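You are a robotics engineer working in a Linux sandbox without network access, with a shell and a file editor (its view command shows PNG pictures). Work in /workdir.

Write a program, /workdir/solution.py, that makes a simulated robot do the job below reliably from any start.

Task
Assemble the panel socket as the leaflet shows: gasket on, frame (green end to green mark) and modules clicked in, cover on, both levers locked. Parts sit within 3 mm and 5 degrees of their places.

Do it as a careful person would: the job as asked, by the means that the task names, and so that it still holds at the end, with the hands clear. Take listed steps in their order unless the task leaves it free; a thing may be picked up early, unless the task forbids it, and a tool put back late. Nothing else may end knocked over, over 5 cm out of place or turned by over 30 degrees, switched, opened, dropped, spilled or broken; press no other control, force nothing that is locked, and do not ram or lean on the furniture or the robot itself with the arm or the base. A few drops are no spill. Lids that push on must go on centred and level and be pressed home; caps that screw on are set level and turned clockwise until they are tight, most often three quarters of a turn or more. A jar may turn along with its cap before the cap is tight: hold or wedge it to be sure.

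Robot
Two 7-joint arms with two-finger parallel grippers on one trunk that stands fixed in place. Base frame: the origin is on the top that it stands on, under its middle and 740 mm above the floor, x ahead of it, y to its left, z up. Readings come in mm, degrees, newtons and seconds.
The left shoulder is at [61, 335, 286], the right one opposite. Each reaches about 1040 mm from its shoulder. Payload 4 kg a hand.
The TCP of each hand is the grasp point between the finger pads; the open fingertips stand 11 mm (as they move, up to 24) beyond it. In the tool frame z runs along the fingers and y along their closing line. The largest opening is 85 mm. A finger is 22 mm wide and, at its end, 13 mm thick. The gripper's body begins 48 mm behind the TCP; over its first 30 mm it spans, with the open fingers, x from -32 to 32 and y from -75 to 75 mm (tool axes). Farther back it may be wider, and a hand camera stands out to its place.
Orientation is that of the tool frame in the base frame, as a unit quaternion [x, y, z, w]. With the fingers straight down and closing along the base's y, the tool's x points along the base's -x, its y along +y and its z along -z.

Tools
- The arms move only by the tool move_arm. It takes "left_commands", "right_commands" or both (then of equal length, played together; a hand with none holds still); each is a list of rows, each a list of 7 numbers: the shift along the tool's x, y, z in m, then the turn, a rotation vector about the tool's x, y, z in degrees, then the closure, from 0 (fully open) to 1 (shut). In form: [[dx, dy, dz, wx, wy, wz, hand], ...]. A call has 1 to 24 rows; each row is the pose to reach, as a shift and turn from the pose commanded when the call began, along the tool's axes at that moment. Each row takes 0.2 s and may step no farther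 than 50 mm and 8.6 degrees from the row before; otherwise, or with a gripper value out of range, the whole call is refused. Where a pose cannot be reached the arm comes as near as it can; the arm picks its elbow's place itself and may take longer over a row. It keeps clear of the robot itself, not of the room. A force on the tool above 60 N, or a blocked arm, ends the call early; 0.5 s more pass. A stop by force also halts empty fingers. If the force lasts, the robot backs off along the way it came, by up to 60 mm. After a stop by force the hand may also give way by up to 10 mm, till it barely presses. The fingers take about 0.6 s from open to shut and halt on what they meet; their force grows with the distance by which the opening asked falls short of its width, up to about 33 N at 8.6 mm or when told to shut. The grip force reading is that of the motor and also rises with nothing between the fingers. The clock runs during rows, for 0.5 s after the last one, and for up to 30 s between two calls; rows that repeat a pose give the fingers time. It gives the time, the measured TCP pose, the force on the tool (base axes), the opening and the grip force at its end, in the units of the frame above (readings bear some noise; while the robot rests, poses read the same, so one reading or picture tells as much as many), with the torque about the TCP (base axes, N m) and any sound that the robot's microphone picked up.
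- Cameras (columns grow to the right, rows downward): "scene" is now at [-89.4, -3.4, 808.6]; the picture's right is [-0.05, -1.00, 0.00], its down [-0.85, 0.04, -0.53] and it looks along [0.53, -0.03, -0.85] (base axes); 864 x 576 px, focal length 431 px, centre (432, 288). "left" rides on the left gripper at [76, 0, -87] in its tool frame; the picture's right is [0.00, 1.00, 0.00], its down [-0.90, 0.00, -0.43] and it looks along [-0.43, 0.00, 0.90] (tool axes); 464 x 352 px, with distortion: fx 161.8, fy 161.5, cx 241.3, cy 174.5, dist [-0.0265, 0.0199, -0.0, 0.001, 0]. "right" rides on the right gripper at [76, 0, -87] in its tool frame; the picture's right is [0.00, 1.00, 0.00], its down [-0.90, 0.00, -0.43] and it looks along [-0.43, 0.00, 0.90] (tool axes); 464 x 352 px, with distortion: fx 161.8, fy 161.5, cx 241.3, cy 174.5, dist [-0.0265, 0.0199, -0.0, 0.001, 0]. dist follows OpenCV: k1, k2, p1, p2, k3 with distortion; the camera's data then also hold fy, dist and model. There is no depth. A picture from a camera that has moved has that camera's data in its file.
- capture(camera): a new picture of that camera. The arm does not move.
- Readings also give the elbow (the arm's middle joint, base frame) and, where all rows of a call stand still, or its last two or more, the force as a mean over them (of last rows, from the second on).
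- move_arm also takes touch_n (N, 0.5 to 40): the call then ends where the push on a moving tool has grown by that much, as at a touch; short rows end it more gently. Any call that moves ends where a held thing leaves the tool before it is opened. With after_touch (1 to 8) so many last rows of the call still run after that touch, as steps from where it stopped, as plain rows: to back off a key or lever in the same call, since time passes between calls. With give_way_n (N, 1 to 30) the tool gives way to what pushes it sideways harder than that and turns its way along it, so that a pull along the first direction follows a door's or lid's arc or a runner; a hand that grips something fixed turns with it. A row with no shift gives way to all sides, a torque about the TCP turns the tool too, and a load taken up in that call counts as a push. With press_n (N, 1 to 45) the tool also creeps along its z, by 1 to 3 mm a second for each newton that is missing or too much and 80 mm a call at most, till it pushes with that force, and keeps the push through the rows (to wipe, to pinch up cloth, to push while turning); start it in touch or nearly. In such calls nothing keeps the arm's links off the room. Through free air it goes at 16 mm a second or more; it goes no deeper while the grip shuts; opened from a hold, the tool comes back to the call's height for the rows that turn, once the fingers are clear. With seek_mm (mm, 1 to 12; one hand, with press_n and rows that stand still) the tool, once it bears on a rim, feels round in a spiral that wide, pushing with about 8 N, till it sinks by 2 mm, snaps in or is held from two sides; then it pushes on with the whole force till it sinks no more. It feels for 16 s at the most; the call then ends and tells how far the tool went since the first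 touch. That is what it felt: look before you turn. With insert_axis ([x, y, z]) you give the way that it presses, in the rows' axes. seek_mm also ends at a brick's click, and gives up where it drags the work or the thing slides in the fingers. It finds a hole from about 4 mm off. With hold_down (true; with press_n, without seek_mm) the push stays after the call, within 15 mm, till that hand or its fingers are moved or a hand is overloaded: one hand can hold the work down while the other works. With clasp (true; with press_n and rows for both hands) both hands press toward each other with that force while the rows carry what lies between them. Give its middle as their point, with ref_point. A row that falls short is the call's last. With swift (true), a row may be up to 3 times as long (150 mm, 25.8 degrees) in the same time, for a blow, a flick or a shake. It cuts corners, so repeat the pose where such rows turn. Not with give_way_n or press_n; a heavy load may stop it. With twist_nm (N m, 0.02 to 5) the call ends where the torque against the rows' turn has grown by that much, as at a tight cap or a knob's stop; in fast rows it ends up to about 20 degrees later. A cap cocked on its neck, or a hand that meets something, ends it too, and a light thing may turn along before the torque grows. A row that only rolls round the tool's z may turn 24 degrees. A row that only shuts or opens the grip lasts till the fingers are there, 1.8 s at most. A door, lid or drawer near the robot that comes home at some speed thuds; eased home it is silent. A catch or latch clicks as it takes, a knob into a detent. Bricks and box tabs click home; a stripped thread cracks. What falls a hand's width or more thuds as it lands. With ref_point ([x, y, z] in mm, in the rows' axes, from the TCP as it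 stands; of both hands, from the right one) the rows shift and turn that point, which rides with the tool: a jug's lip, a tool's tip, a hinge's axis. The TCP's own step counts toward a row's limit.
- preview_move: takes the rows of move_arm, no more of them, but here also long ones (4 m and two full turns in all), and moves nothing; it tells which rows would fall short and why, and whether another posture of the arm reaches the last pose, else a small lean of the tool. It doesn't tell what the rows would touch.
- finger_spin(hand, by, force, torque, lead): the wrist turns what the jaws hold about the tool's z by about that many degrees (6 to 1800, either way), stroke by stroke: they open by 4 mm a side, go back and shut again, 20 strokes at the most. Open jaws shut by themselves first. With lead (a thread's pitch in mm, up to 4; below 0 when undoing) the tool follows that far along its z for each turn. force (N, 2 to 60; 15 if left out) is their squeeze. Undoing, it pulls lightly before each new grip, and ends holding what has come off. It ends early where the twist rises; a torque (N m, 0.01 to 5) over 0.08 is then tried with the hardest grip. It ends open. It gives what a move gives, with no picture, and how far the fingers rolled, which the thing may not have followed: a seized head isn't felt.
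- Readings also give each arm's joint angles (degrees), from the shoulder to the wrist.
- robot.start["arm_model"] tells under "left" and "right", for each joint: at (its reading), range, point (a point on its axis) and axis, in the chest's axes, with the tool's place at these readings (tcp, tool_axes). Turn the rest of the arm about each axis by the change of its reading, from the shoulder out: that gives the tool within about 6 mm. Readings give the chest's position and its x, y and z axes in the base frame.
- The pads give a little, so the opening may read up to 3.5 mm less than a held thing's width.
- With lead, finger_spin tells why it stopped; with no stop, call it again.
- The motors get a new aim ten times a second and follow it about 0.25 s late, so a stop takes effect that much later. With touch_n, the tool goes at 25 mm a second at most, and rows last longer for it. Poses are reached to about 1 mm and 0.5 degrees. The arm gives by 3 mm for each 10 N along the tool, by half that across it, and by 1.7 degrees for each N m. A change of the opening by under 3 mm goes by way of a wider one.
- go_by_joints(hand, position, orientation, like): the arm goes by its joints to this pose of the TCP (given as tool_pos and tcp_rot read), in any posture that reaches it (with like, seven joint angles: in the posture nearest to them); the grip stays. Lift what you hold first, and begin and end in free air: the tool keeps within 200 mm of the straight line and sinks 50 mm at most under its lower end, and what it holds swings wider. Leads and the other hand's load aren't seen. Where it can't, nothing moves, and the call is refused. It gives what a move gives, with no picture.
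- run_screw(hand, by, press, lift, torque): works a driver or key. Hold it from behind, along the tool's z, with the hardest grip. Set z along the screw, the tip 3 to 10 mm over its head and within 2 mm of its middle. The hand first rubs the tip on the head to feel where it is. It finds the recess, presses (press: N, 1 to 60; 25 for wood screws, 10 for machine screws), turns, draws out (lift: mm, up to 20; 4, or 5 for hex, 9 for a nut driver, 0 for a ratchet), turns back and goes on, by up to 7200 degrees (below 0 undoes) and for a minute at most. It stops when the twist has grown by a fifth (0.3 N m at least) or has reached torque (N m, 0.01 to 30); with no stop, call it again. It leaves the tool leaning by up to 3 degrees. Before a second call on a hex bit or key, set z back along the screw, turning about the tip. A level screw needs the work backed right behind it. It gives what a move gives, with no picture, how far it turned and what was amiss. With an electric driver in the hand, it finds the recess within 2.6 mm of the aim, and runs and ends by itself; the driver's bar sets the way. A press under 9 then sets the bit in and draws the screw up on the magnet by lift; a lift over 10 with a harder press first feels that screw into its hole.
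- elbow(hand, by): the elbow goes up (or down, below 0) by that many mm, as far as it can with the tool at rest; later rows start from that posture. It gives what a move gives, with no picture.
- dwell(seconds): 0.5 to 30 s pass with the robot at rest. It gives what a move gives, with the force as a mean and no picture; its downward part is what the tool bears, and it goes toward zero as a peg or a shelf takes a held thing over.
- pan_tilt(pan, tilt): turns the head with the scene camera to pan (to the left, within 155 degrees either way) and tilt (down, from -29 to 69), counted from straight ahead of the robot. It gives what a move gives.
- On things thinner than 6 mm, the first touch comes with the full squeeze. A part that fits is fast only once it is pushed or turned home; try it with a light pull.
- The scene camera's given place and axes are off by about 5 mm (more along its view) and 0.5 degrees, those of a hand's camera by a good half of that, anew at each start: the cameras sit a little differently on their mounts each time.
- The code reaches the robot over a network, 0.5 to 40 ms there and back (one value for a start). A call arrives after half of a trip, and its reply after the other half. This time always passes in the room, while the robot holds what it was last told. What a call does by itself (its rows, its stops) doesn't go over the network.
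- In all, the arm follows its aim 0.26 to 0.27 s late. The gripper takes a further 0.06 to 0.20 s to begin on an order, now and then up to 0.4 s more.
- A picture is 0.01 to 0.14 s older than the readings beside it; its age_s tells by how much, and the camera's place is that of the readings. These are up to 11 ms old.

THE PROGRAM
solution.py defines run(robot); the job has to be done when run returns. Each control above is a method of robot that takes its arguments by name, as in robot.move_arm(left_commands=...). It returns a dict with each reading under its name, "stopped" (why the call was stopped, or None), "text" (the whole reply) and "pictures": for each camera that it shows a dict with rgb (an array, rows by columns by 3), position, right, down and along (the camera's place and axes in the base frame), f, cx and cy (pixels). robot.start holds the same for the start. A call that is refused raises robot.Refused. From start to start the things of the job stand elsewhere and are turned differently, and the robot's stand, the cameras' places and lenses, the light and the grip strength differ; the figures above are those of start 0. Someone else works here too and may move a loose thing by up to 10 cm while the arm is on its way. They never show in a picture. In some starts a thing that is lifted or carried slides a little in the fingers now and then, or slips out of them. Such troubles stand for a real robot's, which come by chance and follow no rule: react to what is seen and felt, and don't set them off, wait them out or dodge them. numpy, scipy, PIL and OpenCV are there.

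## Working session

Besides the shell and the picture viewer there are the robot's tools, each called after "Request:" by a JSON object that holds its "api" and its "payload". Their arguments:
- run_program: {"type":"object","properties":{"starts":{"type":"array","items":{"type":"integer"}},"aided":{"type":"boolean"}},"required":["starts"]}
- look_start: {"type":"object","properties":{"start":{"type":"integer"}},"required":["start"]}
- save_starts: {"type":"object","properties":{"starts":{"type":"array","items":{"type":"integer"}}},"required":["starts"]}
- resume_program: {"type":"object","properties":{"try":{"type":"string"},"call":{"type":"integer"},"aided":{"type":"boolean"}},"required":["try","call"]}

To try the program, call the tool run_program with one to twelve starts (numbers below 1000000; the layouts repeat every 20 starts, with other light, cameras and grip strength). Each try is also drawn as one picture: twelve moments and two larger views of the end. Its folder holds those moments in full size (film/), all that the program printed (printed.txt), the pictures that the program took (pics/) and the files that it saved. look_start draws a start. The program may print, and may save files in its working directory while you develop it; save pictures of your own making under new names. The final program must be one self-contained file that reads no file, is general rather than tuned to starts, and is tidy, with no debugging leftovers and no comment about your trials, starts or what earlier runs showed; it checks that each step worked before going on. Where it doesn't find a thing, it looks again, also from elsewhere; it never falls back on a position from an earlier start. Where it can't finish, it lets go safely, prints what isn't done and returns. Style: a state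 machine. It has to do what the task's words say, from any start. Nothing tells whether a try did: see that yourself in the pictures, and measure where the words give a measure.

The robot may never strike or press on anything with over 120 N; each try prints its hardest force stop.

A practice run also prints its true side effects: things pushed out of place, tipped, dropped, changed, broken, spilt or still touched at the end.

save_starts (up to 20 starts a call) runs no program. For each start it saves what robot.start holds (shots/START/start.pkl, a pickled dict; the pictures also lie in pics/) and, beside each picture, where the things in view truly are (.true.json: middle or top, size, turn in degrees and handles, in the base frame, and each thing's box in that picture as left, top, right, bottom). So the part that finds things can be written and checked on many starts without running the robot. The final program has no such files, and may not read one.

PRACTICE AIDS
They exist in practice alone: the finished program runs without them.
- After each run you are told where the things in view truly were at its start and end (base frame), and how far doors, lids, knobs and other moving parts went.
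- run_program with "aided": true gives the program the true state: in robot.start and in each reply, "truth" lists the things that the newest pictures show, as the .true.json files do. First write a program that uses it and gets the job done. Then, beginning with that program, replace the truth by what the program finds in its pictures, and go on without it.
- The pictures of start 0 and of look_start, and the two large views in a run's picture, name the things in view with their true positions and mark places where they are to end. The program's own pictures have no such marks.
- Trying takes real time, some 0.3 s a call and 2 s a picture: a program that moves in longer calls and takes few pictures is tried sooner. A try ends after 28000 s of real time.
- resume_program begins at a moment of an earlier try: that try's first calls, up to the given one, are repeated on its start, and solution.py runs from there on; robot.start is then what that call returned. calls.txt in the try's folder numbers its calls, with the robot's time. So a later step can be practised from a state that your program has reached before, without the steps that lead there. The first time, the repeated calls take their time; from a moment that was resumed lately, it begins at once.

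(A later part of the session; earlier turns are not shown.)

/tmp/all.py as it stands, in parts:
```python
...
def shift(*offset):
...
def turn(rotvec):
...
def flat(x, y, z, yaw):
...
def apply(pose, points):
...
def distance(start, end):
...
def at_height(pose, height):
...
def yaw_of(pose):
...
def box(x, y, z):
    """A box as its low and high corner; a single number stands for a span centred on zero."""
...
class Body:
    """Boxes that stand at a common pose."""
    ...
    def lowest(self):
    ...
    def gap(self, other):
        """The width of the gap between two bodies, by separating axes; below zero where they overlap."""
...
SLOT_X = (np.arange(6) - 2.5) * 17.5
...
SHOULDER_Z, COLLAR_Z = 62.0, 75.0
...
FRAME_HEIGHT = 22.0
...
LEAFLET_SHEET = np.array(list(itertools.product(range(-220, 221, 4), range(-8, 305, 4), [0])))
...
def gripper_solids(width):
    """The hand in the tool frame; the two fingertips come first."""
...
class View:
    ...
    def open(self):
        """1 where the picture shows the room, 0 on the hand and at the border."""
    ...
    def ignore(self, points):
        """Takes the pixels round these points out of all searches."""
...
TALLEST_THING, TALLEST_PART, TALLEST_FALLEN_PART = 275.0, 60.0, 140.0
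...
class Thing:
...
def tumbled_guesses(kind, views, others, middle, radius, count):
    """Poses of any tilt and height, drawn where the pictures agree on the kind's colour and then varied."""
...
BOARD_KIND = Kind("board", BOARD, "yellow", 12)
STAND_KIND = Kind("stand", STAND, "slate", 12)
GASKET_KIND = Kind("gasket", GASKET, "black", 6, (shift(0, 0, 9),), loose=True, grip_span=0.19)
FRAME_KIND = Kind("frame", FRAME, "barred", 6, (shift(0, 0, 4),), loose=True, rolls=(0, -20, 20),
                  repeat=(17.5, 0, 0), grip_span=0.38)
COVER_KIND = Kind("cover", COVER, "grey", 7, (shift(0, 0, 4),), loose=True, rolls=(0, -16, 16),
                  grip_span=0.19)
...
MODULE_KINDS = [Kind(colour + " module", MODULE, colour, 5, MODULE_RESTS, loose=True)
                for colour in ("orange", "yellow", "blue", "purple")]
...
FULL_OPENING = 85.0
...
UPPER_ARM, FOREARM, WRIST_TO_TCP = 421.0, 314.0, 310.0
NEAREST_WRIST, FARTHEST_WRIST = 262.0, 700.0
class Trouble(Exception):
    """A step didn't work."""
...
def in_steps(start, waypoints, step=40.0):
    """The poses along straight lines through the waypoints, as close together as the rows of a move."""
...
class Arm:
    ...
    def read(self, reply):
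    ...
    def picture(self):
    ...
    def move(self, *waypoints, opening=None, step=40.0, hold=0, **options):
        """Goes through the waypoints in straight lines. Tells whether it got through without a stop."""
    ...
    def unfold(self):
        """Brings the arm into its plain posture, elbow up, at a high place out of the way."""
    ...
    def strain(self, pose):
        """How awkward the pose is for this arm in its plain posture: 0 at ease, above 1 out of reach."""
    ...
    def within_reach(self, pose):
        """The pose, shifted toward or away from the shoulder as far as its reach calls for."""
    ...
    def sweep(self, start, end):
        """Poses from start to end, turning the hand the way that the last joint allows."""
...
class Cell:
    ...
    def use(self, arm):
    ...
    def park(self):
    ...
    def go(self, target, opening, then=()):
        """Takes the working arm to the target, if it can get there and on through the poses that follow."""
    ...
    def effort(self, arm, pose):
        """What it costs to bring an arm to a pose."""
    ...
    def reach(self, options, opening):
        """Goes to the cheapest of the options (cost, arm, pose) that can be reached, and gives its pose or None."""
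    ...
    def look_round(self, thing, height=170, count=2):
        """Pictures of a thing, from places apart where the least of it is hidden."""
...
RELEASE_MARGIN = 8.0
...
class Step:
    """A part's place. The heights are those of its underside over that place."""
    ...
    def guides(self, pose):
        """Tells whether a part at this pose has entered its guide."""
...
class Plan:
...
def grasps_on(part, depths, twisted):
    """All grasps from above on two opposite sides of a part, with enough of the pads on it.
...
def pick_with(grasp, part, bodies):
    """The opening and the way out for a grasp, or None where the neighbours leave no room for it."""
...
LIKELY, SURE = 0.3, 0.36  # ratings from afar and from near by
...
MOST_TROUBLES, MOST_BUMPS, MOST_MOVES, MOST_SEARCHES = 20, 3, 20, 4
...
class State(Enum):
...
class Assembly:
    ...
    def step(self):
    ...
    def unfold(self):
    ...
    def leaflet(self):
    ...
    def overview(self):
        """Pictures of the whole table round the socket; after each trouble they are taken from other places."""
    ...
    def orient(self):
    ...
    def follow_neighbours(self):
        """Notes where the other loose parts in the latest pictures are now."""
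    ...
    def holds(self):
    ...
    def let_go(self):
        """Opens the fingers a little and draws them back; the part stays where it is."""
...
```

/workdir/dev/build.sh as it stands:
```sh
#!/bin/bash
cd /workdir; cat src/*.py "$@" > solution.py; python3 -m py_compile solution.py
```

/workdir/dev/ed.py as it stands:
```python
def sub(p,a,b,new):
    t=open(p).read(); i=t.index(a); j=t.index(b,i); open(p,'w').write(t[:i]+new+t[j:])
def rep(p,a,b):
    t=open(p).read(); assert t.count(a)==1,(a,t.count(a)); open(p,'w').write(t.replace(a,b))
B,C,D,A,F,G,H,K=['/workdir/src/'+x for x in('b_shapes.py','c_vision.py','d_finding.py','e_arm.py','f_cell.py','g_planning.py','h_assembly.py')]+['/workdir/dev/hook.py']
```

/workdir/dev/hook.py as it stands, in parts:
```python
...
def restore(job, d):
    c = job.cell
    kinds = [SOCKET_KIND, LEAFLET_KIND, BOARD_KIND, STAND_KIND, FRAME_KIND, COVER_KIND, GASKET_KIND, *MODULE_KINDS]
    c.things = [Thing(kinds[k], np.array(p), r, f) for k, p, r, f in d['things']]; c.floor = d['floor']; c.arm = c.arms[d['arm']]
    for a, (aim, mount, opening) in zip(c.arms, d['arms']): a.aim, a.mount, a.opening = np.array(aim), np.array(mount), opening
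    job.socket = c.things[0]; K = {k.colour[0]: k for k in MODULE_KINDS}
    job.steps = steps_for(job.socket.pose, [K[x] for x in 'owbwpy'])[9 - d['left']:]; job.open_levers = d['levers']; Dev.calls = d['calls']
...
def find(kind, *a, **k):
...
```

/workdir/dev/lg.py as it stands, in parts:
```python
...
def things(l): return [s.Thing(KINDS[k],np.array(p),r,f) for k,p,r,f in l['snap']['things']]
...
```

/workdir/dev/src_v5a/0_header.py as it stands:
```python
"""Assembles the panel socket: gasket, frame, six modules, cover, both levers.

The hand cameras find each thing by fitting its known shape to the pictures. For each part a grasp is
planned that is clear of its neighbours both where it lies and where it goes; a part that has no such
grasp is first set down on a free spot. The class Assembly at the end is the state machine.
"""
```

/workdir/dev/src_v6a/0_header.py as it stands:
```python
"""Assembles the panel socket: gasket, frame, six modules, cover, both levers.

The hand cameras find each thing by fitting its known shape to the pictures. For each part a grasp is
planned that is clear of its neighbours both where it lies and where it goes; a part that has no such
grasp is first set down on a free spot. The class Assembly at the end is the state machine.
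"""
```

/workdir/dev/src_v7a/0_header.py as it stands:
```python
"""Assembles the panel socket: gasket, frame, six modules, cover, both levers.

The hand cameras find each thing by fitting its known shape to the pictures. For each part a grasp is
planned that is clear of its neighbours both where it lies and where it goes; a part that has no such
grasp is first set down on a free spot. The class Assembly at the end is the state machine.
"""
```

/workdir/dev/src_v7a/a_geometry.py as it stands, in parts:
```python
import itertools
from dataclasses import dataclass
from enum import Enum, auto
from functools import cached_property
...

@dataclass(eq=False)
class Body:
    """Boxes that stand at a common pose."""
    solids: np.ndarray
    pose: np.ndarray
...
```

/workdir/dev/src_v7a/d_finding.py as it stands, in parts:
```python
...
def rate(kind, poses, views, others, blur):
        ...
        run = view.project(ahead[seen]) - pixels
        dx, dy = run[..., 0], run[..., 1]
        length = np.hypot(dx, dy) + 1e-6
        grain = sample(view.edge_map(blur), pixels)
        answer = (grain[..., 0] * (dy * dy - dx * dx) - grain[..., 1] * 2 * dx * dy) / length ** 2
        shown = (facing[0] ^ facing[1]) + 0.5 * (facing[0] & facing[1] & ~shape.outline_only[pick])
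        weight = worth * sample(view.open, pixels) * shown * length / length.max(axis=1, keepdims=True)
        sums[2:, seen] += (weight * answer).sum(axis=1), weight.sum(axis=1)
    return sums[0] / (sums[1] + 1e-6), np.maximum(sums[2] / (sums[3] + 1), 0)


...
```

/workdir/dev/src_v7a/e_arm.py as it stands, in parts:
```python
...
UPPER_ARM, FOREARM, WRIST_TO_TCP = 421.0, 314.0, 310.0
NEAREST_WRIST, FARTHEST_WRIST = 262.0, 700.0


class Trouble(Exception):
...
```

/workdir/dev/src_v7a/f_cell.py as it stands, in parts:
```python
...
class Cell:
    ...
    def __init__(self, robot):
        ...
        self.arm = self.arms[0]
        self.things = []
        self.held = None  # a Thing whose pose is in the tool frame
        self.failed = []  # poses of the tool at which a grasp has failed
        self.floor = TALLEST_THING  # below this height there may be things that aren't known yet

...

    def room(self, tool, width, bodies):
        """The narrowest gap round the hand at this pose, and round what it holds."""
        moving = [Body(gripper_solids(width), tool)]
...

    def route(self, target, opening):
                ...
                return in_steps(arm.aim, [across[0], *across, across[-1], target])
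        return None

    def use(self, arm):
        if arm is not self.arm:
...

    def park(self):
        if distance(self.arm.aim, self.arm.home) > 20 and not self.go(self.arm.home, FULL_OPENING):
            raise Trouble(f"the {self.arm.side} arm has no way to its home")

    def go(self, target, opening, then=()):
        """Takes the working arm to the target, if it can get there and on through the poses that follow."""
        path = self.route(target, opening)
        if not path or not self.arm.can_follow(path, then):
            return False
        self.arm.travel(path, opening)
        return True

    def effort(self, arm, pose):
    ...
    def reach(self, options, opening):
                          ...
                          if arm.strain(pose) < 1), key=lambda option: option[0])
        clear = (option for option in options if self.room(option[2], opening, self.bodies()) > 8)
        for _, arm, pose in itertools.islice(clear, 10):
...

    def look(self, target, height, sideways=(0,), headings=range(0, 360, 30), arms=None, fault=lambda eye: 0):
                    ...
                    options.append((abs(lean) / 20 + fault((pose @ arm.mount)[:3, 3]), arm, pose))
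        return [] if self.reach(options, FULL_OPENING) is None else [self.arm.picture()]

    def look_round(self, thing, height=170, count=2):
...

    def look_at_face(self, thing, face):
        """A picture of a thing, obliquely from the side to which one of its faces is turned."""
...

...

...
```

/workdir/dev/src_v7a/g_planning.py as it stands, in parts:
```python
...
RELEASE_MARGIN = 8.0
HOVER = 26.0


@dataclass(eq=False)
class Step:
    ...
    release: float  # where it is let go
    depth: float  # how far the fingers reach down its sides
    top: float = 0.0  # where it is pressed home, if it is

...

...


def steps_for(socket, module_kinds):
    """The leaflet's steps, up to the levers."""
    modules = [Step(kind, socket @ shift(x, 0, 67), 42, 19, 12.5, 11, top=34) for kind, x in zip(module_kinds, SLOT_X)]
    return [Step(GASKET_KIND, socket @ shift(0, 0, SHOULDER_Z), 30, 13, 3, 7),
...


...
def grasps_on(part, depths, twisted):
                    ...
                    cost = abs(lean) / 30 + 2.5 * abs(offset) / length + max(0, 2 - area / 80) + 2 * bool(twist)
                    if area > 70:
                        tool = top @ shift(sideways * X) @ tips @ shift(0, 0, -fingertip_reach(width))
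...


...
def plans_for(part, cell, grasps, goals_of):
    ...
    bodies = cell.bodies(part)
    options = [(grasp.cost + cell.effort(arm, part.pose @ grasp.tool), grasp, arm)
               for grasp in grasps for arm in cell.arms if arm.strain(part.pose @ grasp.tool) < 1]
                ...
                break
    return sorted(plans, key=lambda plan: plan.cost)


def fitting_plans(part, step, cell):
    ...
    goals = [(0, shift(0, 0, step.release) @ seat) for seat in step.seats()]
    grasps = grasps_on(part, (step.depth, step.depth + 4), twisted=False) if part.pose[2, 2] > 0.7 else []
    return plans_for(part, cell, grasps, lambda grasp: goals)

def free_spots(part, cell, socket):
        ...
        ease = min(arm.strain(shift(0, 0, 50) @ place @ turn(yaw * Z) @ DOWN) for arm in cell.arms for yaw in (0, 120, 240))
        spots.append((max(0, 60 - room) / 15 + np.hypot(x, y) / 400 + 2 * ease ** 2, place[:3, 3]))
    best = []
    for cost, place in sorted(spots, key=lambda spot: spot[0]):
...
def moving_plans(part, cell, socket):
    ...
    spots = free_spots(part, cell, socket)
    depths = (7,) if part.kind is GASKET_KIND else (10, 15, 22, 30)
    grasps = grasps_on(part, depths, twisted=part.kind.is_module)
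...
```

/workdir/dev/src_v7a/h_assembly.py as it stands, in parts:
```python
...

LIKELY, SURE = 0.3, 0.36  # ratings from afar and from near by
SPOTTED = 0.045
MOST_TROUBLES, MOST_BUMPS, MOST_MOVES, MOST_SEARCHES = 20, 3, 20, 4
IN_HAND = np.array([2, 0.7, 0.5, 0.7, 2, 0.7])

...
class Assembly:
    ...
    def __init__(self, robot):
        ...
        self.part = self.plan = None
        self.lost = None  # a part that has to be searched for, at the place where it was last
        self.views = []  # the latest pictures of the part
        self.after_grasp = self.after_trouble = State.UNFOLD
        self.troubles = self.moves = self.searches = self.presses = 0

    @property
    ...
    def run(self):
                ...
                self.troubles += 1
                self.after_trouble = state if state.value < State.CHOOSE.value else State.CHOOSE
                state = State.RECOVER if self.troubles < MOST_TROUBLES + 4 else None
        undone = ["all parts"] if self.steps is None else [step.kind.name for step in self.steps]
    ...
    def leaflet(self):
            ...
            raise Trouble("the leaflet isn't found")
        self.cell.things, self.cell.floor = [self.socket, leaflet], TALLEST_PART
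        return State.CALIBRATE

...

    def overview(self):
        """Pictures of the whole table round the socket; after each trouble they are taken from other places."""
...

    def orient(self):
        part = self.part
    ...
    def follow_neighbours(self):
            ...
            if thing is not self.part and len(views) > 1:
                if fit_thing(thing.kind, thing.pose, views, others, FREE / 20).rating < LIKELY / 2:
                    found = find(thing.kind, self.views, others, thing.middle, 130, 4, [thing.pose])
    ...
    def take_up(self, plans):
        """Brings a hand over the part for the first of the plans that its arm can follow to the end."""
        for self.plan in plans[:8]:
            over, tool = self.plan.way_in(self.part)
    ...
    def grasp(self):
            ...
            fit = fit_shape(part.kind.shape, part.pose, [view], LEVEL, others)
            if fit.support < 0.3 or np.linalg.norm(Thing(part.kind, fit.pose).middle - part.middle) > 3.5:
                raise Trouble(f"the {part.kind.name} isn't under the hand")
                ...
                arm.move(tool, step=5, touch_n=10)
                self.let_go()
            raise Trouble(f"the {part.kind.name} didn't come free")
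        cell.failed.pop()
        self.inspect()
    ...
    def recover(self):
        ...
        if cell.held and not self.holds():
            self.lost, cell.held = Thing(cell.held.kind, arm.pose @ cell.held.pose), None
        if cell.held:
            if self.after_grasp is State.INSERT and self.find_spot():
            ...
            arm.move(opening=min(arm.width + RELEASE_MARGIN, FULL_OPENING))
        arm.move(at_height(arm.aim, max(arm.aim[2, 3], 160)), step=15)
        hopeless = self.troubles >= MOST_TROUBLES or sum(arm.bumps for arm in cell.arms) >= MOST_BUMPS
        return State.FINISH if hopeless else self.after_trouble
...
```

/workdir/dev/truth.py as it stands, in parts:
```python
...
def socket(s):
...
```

```bash
cd /workdir; cat > dev/y1.py <<'EOF'
from ed import *
# ---- cell
rep(F, '''        self.things = []
''', '''        self.things = []
        self.leaflet = None
''')
rep(F, '''        self.floor = TALLEST_THING ''', '''        self.spots = []  # places where parts have been set down
        self.floor = TALLEST_THING ''')
sub(F, "    def room(self, tool, width, bodies):", "    def use(self, arm):", '''    def movers(self, tool, width):
        """The hand at this pose, and what it holds."""
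        held = [Body(self.held.kind.shape.solids, tool @ self.held.pose)] if self.held else []
        return [Body(gripper_solids(width), tool), *held]

    def forearm_room(self, tool):
        """The gap between the leaflet and the space round the wrist in which the forearm may lie."""
        if not self.leaflet:
            return np.inf
        wrist = flat(*apply(tool, -WRIST_TO_TCP * Z), yaw_of(self.leaflet.pose))
        return Body(FOREARM_SPACE, wrist).gap(self.leaflet.body)

    def room(self, tool, width, bodies):
        """The narrowest gap round the forearm, the hand and its load at this pose."""
        return min(self.forearm_room(tool), *(min([mover.lowest() - self.floor] + [mover.gap(body) for body in bodies])
                                              for mover in self.movers(tool, width)))

    def route(self, target, opening):
        """The lowest clear way of the working arm to the target: up, across and down. None where there is none."""
        arm, bodies = self.arm, self.bodies()
        widths = [arm.width] if self.held else [arm.width, opening]
        for height in (70, 95, 120, 155, 200, 250, 320):
            up, over = (shift(0, 0, max(0, height - min(mover.lowest() for mover in self.movers(pose, min(widths))))) @ pose
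                        for pose in (arm.aim, target))
            across = arm.sweep(up, over)
            berths = ((across, 10), (in_steps(across[-1], [target]), 0),
                      (in_steps(arm.aim, across[:1]), min(0, self.room(arm.aim, max(widths), bodies) - 1)))
            passing = [mover for pose in across[1:-1] if self.leaflet for mover in self.movers(pose, max(widths))]
            if (all(self.room(pose, max(widths), bodies) > berth for poses, berth in berths for pose in poses)
                    and all(mover.gap(self.leaflet.body) > 35 for mover in passing)):
                return in_steps(arm.aim, [across[0], *across, across[-1], target])
        return None

''')
sub(F, "    def park(self):", "    def go(self", '''    def park(self):
        """Takes the working arm home, where it gets back its plain posture."""
        arm = self.arm
        if distance(arm.aim, arm.home) < 20:
            return
        if not self.go(arm.home, FULL_OPENING):
            arm.move(arm.within_reach(at_height(arm.aim, max(arm.aim[2, 3], arm.home[2, 3]))), step=20)
            if arm.pose[2, 3] < TALLEST_THING + 60:
                raise Trouble(f"the {arm.side} arm has no way to its home")
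        arm.unfold()

''')
sub(F, "        clear = (option for option", "        return None\n\n    def look(", '''        tried = []
        for _, arm, pose in options:
            if tried.count(arm) < 5 and self.room(pose, opening, self.bodies()) > 8:
                tried.append(arm)
                self.use(arm)
                if self.go(pose, opening):
                    return pose
''')
rep(F, '''        return [] if self.reach(options, FULL_OPENING) is None else [self.arm.picture()]
''', '''        if self.reach(options, FULL_OPENING) is None:
            return []
        view = self.arm.picture()
        if self.leaflet:
            view.ignore(apply(self.leaflet.pose, LEAFLET_SHEET))
        return [view]
''')
rep(F, '''    def look_at_face(self''', '''    def look_from_all_sides(self, place, height, first_bearing):
        """Pictures of a place from five points of a ring."""
        aside, views = 0.5 * height, []
        for bearing in first_bearing + np.arange(0, 360, 72):
            wanted = place + apply(turn(bearing * Z), (aside, 0, height))
            views += self.look(place, height, (-aside, 0, aside), fault=lambda eye: np.linalg.norm(eye - wanted) / 25)
        return views

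    def look_at_face(self''')
rep(A, '''NEAREST_WRIST, FARTHEST_WRIST = 262.0, 700.0
''', '''NEAREST_WRIST, FARTHEST_WRIST = 262.0, 700.0
FOREARM_SPACE = np.array([box(380, 380, (-50, 100))])
''')
# ---- planning
rep(G, "    depth: float  # how far the fingers reach down its sides\n", "    depths: tuple  # how far the fingers may reach down its sides\n")
sub(G, "    modules = [Step(kind", "\n\n@dataclass\nclass Grasp", '''    modules = [Step(kind, socket @ shift(x, 0, 67), 42, 19, 12.5, (11, 15), top=34)
               for kind, x in zip(module_kinds, SLOT_X)]
    return [Step(GASKET_KIND, socket @ shift(0, 0, SHOULDER_Z), 30, 13, 3, GASKET_DEPTHS),
            Step(FRAME_KIND, socket @ shift(0, 0, 64), 28, 11, 0, (8, 12), top=FRAME_HEIGHT),
            *modules,
            Step(COVER_KIND, socket @ shift(0, 0, 67), 46, 8, 0, (22, 26), top=41)]
''')
rep(G, "HOVER = 26.0\n", "HOVER = 26.0\nGASKET_DEPTHS = (3, 4.5, 7)\n")
rep(G, "if area > 70:", "if area > (40 if part.kind is GASKET_KIND else 70):")
rep(G, "grasps_on(part, (step.depth, step.depth + 4), twisted=False)", "grasps_on(part, step.depths, twisted=False)")
rep(G, "depths = (7,) if part.kind", "depths = GASKET_DEPTHS if part.kind")
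sub(G, "    options = [(grasp.cost + cell.effort", "    return sorted(plans", '''    grasps = [grasp for grasp in grasps if cell.forearm_room(part.pose @ grasp.tool) > 5]
    options = [(grasp.cost + cell.effort(arm, part.pose @ grasp.tool), grasp, arm)
               for grasp in grasps for arm in cell.arms if arm.strain(part.pose @ grasp.tool) < 1]
    plans = []
    for cost, grasp, arm in sorted(options, key=lambda option: option[0]):
        if sum(plan.cost < cost + 0.3 for plan in plans) >= MOST_PLANS:
            break
        pick = pick_with(grasp, part, bodies)
        goals = sorted(((extra + arm.strain(goal @ grasp.tool) ** 2, goal) for extra, goal in (goals_of(grasp) if pick else ())
                        if arm.strain(shift(0, 0, 40) @ goal @ grasp.tool) < 1), key=lambda goal: goal[0])
        clear = (Plan(arm, grasp, pick, goal, cost + extra + pick.cost) for extra, goal in goals[:16]
                 if all(cell.room(goal @ grasp.tool, grasp.width + margin, bodies) > 0.5 for margin in (0, RELEASE_MARGIN)))
        plans += itertools.islice(clear, 2)
''')
rep(G, "HOVER = 26.0\n", "HOVER = 26.0\nMOST_PLANS = 16\n")
rep(G, '''        spots.append((max(0, 60 - room) / 15 + np.hypot(x, y) / 400 + 2 * ease ** 2, place[:3, 3]))
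''', '''        shut_in = max(0, 110 - Body(np.array([box(1, 1, 1)]), place).gap(cell.leaflet.body)) / 50
        used = sum(np.linalg.norm(place[:2, 3] - spot[:2]) < 60 for spot in cell.spots)
        spots.append((max(0, 60 - room) / 15 + np.hypot(x, y) / 400 + 2 * ease ** 2 + shut_in + used / 2, place[:3, 3]))
''')
# ---- state machine
rep(H, "MOST_TROUBLES, MOST_BUMPS, MOST_MOVES, MOST_SEARCHES = 20, 3, 20, 4", "MOST_TROUBLES, MOST_BUMPS, MOST_MOVES, MOST_SEARCHES = 30, 3, 10, 6")
rep(H, "LIKELY, SURE = 0.3, 0.36  # ratings from afar and from near by", "FAINT, SURE, PLAIN = 0.12, 0.36, 0.5  # ratings: worth a look, enough from near by, enough from afar")
rep(H, '''        self.lost = None  # a part that has to be searched for, at the place where it was last
''', '''        self.missing = None  # the kind of part that is searched for
        self.last_seen = {}  # by kind, where a missing part was
        self.searches = Counter()  # by kind, how often it was searched for in vain
''')
rep(H, "self.troubles = self.moves = self.searches = self.presses = 0", "self.troubles = self.moves = self.presses = 0")
rep('/workdir/src/0_header.py', "import itertools\n", "import itertools\nfrom collections import Counter\n")
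rep(H, "        self.cell.things, self.cell.floor = [self.socket, leaflet], TALLEST_PART\n",
 "        self.cell.things, self.cell.leaflet, self.cell.floor = [self.socket, leaflet], leaflet, TALLEST_PART\n")
sub(H, "    def overview(self):", "    def orient(self):", '''    def overview(self, attempt):
        """Pictures of the whole table round the socket, taken from other places at each attempt."""
        aside = apply(turn(137 * attempt * Z), 70 * X) if attempt else 0
        places = [apply(self.socket.pose, (x, y, 0)) + aside for x in (-280, 0, 280) for y in (-30, 170)]
        headings = yaw_of(self.socket.pose) + np.array([-90, 90])
        return [view for place in sorted(places, key=lambda place: -self.arm.sign * place[1])
                for view in self.cell.look(place, 290, headings=headings)]

    def from_near(self, thing, radius, pictures):
        """The thing as pictures from near by show it within that radius, or None."""
        self.views = self.cell.look_round(thing, count=pictures)
        found = find(thing.kind, self.views, self.cell.bodies(thing), thing.middle, radius, 4, [thing.pose])
        return found[0] if found and found[0].rating > SURE else None

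    def survey(self):
        cell, views = self.cell, self.overview(self.troubles)
        cell.things = [self.socket, cell.leaflet]
        wanted = [BOARD_KIND, STAND_KIND] + [step.kind for step in self.steps]
        for kind in (BOARD_KIND, STAND_KIND, FRAME_KIND, COVER_KIND, GASKET_KIND, *MODULE_KINDS):
            count = wanted.count(kind)
            found = find(kind, views, cell.bodies(), apply(self.socket.pose, 60 * Y), TABLE_RADIUS, 4 * count)
            for thing in [thing for thing in found if thing.rating > FAINT][:count + 2]:
                if kind.loose and (thing.rating < PLAIN or abs(thing.pose[2, 2]) < 0.7):
                    thing = self.from_near(thing, 60, 2)
                cell.things += [thing] if thing else []
                if sum(known.kind is kind for known in cell.things) == count:
                    break
        cell.floor = 0
        return State.CHOOSE

    # -------------------------------------------------------------------- finding a part

    def loose_parts(self):
        return [thing for thing in self.cell.things if thing.kind.loose and not thing.fitted]

    def choose(self):
        """A part that is missing may be in the way, so it is searched for before its turn as well."""
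        if not self.steps:
            return State.LOCK if self.open_levers else State.FINISH
        parts = [part for part in self.loose_parts() if part.kind is self.step.kind]
        for kind in Counter(step.kind for step in self.steps) - Counter(part.kind for part in self.loose_parts()):
            if self.searches[kind] < (MOST_SEARCHES if kind is self.step.kind and not parts else 2):
                self.missing = kind
                return State.SEARCH
        if not parts:
            return State.FINISH
        self.part = max(parts, key=lambda part: part.rating + self.step.guides(part.pose))
        return State.LOOK

    def search(self):
        """Looks round the place where the part was last, and every other time over the whole table."""
        cell, kind, attempt = self.cell, self.missing, self.searches[self.missing]
        self.searches[kind] += 1
        cell.floor = TALLEST_FALLEN_PART
        if attempt % 2:
            middle, radius = apply(self.socket.pose, 60 * Y), TABLE_RADIUS
            self.views = self.overview(attempt)
        else:
            middle, radius = self.last_seen.get(kind, self.socket.middle) * [1, 1, 0] + 40 * Z, 170 + 20 * attempt
            self.views = cell.look_from_all_sides(middle, 250 + 15 * attempt, 12 * attempt)
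        cell.floor, self.part = 0, None
        self.follow_neighbours()
        guesses = tumbled_guesses(kind, self.views, cell.bodies(), middle, radius, 10)
        for candidate in find(kind, self.views, cell.bodies(), middle, radius, 8, guesses)[:3]:
            self.part = self.from_near(candidate, 40, 3) if candidate.rating > FAINT / 2 else None
            if self.part:
                cell.things.append(self.part)
                del self.searches[kind]
                return State.ORIENT if kind is self.step.kind else State.CHOOSE
        raise Trouble(f"the {kind.name} isn't found")

    def look(self):
        """A part that has been moved is looked at once more, from over its new place."""
        part = self.part
        for _ in range(2):
            found = self.from_near(part, 120, 2)
            if not found:
                self.cell.things.remove(part)
                self.last_seen[part.kind] = part.middle
                raise Trouble(f"the {part.kind.name} is no longer where it was")
            moved = np.linalg.norm(found.middle - part.middle) > 20
            part.pose, part.rating = found.pose, found.rating
            if not moved:
                break
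        return State.ORIENT

''')
rep(H, "SPOTTED = 0.045\n", "SPOTTED = 0.045\nTABLE_RADIUS = 480.0\n")
rep(H, "FREE / 20).rating < LIKELY / 2:", "FREE / 20).rating < FAINT:")
rep(H, "for self.plan in plans[:8]:", "for self.plan in plans[:MOST_PLANS]:")
rep(H, "- part.middle) > 3.5:", "- part.middle) > 6:")
rep(H, '''        self.presses = 0
        return State.CHOOSE''', '''        self.presses = self.moves = 0
        self.cell.spots.clear()
        return State.CHOOSE''')
rep(H, '''        self.let_go()
        return State.LOOK if self.part.kind''', '''        self.let_go()
        self.cell.spots.append(self.part.middle)
        return State.LOOK if self.part.kind''')
rep(H, '''            self.lost, cell.held = Thing(cell.held.kind, arm.pose @ cell.held.pose), None
''', '''            self.last_seen[cell.held.kind], cell.held = arm.pose[:3, 3], None
''')
rep(H, '''        arm.move(at_height(arm.aim, max(arm.aim[2, 3], 160)), step=15)
''', '''        arm.move(at_height(arm.aim, max(arm.aim[2, 3], TALLEST_FALLEN_PART + 30)), step=15)
        cell.park()
''')
rep(K, "    job.socket = c.things[0]; K", "    job.socket = c.things[0]; c.leaflet = c.things[1]; K")
EOF
cd dev; python3 y1.py; cd ..; bash dev/build.sh dev/hook.py; cat /tmp/search.txt; cat dev/show.py | head -30
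```

```text
import sys; sys.path.insert(0,'/workdir'); sys.path.insert(0,'/workdir/dev')
import pickle, glob, numpy as np, cv2, types
from sheet import sheet
src=''.join(open(f).read() for f in sorted(glob.glob(__import__('os').environ.get('SRC','/workdir/src')+'/*.py')))
s=types.ModuleType('s'); sys.modules['s']=s; exec(compile(src,'all','exec'),s.__dict__)
open('/tmp/all.py','w').write(src)
class FA:
    pass
ARMS={}
def mkview(l,mount=None,arm=None):
    pic=dict(rgb=l['rgb'] if 'rgb' in l else cv2.imdecode(l['png'],1),f=l['f'][0],fy=l['f'][1],cx=l['c'][0],cy=l['c'][1],dist=l['lens'])
    if l['side']:
        a=arm or FA(); a.pose=l['tool']; a.width=l['width']; a.side=l['side']
        if arm is None: a.mount=l['mount'] if mount is None else mount
        return s.View(pic,a)
    P=l['placed']; pic.update(position=P[:3,3],right=P[:3,0],down=P[:3,1],along=P[:3,2]); return s.View(pic)
def load(run): return pickle.load(open(glob.glob(f'/workdir/runs/{run}/log.pkl')[0],'rb'))
def overlay(v,items,crop=None,S=3,hand=False):
    x0,y0,x1,y1=crop or (0,0,v.rgb.shape[1],v.rgb.shape[0])
    im=cv2.resize(v.rgb[y0:y1,x0:x1].astype(np.uint8),None,fx=S,fy=S,interpolation=cv2.INTER_CUBIC)
    tr=lambda q:(int(round((q[0]+.5-x0)*S-.5)),int(round((q[1]+.5-y0)*S-.5)))
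    for shape,T in items:
        for q in v.edges_of(shape,T,[])[2]: cv2.circle(im,tr(q),1 if S>2 else 0,(255,0,255),-1)
    if hand:
        for b in v.hand.solids:
            c=s.apply(v.tool,s.surface_points(b,2)); 
            h=cv2.convexHull(np.array([tr(q) for q in np.clip(v.project(c),-500,1000)],np.int32)); cv2.polylines(im,[h],True,(0,255,0),1)
    return im
import truth as TR
def dataset():Traceback (most recent call last):
  File "/workdir/dev/y1.py", line 126, in <module>
    rep('/workdir/src/0_header.py', "import itertools\n", "import itertools\nfrom collections import Counter\n")
    ~~~^^^^^^^^^^^^^^^^^^^^^^^^^^^^^^^^^^^^^^^^^^^^^^^^^^^^^^^^^^^^^^^^^^^^^^^^^^^^^^^^^^^^^^^^^^^^^^^^^^^^^^^^^
  File "/workdir/dev/ed.py", line 4, in rep
    t=open(p).read(); assert t.count(a)==1,(a,t.count(a)); open(p,'w').write(t.replace(a,b))
                             ^^^^^^^^^^^^^
AssertionError: ('import itertools\n', 0)
```

```bash
cd /workdir/dev; python3 - <<'EOF'
t=open('y1.py').read()
i=t.index("rep('/workdir/src/0_header.py'")
exec("from ed import *\n"+t[i:].replace('0_header.py','a_geometry.py'))
EOF
cd ..; bash dev/build.sh dev/hook.py; python3 -m pyflakes solution.py 2>&1 | head; grep -n "LIKELY\|self.lost" solution.py; cat /tmp/search.txt
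```

```text
python3.13: No module named pyflakes
```

```bash
cd /workdir/dev; python3 - <<'EOF'
from ed import *
rep(D,"sums[0] / (sums[1] + 1e-6), np.maximum","sums[0] / (sums[1] + 0.1), np.maximum")
rep(H,"""                self.after_trouble = state if state.value < State.CHOOSE.value else State.CHOOSE
""","""                if state is not State.RECOVER:
                    self.after_trouble = state if state.value < State.CHOOSE.value else State.CHOOSE
""")
EOF
sleep 420; cat /tmp/search.txt
```

```text
(no output)
```

```bash
ps aux | grep bench | head; sleep 240; cat /tmp/search.txt
```

```text
agent    12357  0.0  0.0   4320  2616 ?        S    15:38   0:00 grep bench
   start23 178   frame z18 36+64s 0.74 d1.4 t7/8 | 0.18 d188.6 t0/8
   start23 236   frame z85 39+85s 0.73 d2.0 t0/0 | 0.17 d220.6 t0/0
!! start23 371   white  z97 38+72s 0.44 d236.4 t115/59 | 0.22 d119.0 t90/59
!! start23 408 W white  z97 37+32s 0.60 d368.8 t121/59 | 0.54 d373.4 t71/59
   start23 476   white  z97 37+43s 0.69 d0.8 t118/59 | 0.40 d240.1 t112/59
!! start23 553 W white  z97 32+33s 0.24 d376.8 t105/59 | 0.17 d457.3 t119/59
   start25 198   frame z11 36+33s 0.60 d1.2 t0/0 | 0.39 d231.1 t171/0
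   start25 323   white  z17 38+28s 0.80 d0.6 t0/0 | 0.00 d210.6 t90/0
   start25 441   white  z7 36+26s 0.82 d0.7 t90/90 | 0.19 d184.0 t53/90
   start25 669   yellow z17 35+7s 0.70 d0.7 t0/0
 ? start25 766   cover z24 34+24s 0.51 d4.6 t180/170 | 0.01 d172.2 t90/170
   start25 804 W cover z24 38+24s 0.74 d1.2 t170/170 | 0.21 d196.8 t148/170
   start25 859   cover z24 34+23s 0.69 d0.7 t170/170 | 0.01 d195.9 t0/170
!! start25 895 W cover z24 31+20s 0.08 d47.8 t0/170 | 0.01 d297.2 t66/170
```

```bash
sleep 570; tail -n +15 /tmp/search.txt
```

```text
   start26 159   frame z83 27+71s 0.77 d2.1 t17/16 | 0.15 d223.6 t0/16
   start26 249   orange z25 29+13s 0.58 d0.9 t79/79
   start26 373   orange z17 32+7s 0.77 d0.4 t180/180
   start26 529   white  z17 30+17s 0.83 d0.7 t0/0
   start26 641   white  z7 27+15s 0.82 d0.6 t90/90
   start26 775   purple z17 25+5s 0.55 d0.3 t0/0
   start26 899   cover z24 25+20s 0.66 d1.2 t5/3
   start27 123   gasket z12 25+13s 0.87 d1.1 t11/11 | 0.30 d183.4 t58/11
   start29 138   gasket z39 29+24s 0.75 d0.9 t22/22 | 0.26 d138.1 t0/22
   start29 252   frame z11 30+30s 0.77 d1.3 t0/0 | 0.21 d183.2 t0/0
   start29 362   orange z15 25+6s 0.88 d0.5 t90/90
!! start29 526   white  z17 26+35s 0.27 d11.4 t0/0 | 0.11 d209.0 t90/0
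 ? start29 583 W white  z17 25+37s 0.24 d6.7 t0/0 | 0.08 d113.3 t90/0
   start31 117   gasket z17 27+9s 0.89 d0.7 t0/0 | 0.19 d251.5 t78/0
!! start31 201   frame z-729 21+2s 0.16 d777.3 t153/180 | 0.03 d767.8 t149/180
!! start31 247 W frame z-729 28+33s 0.59 d1174.9 t70/180 | 0.44 d1147.0 t82/180
!! start31 311   frame z-729 25+3s 0.00 d804.7 t37/180 | 0.00 d813.2 t143/180
!! start31 346 W frame z-729 42+65s 0.24 d1070.9 t5/180 | 0.24 d1128.7 t111/180
```

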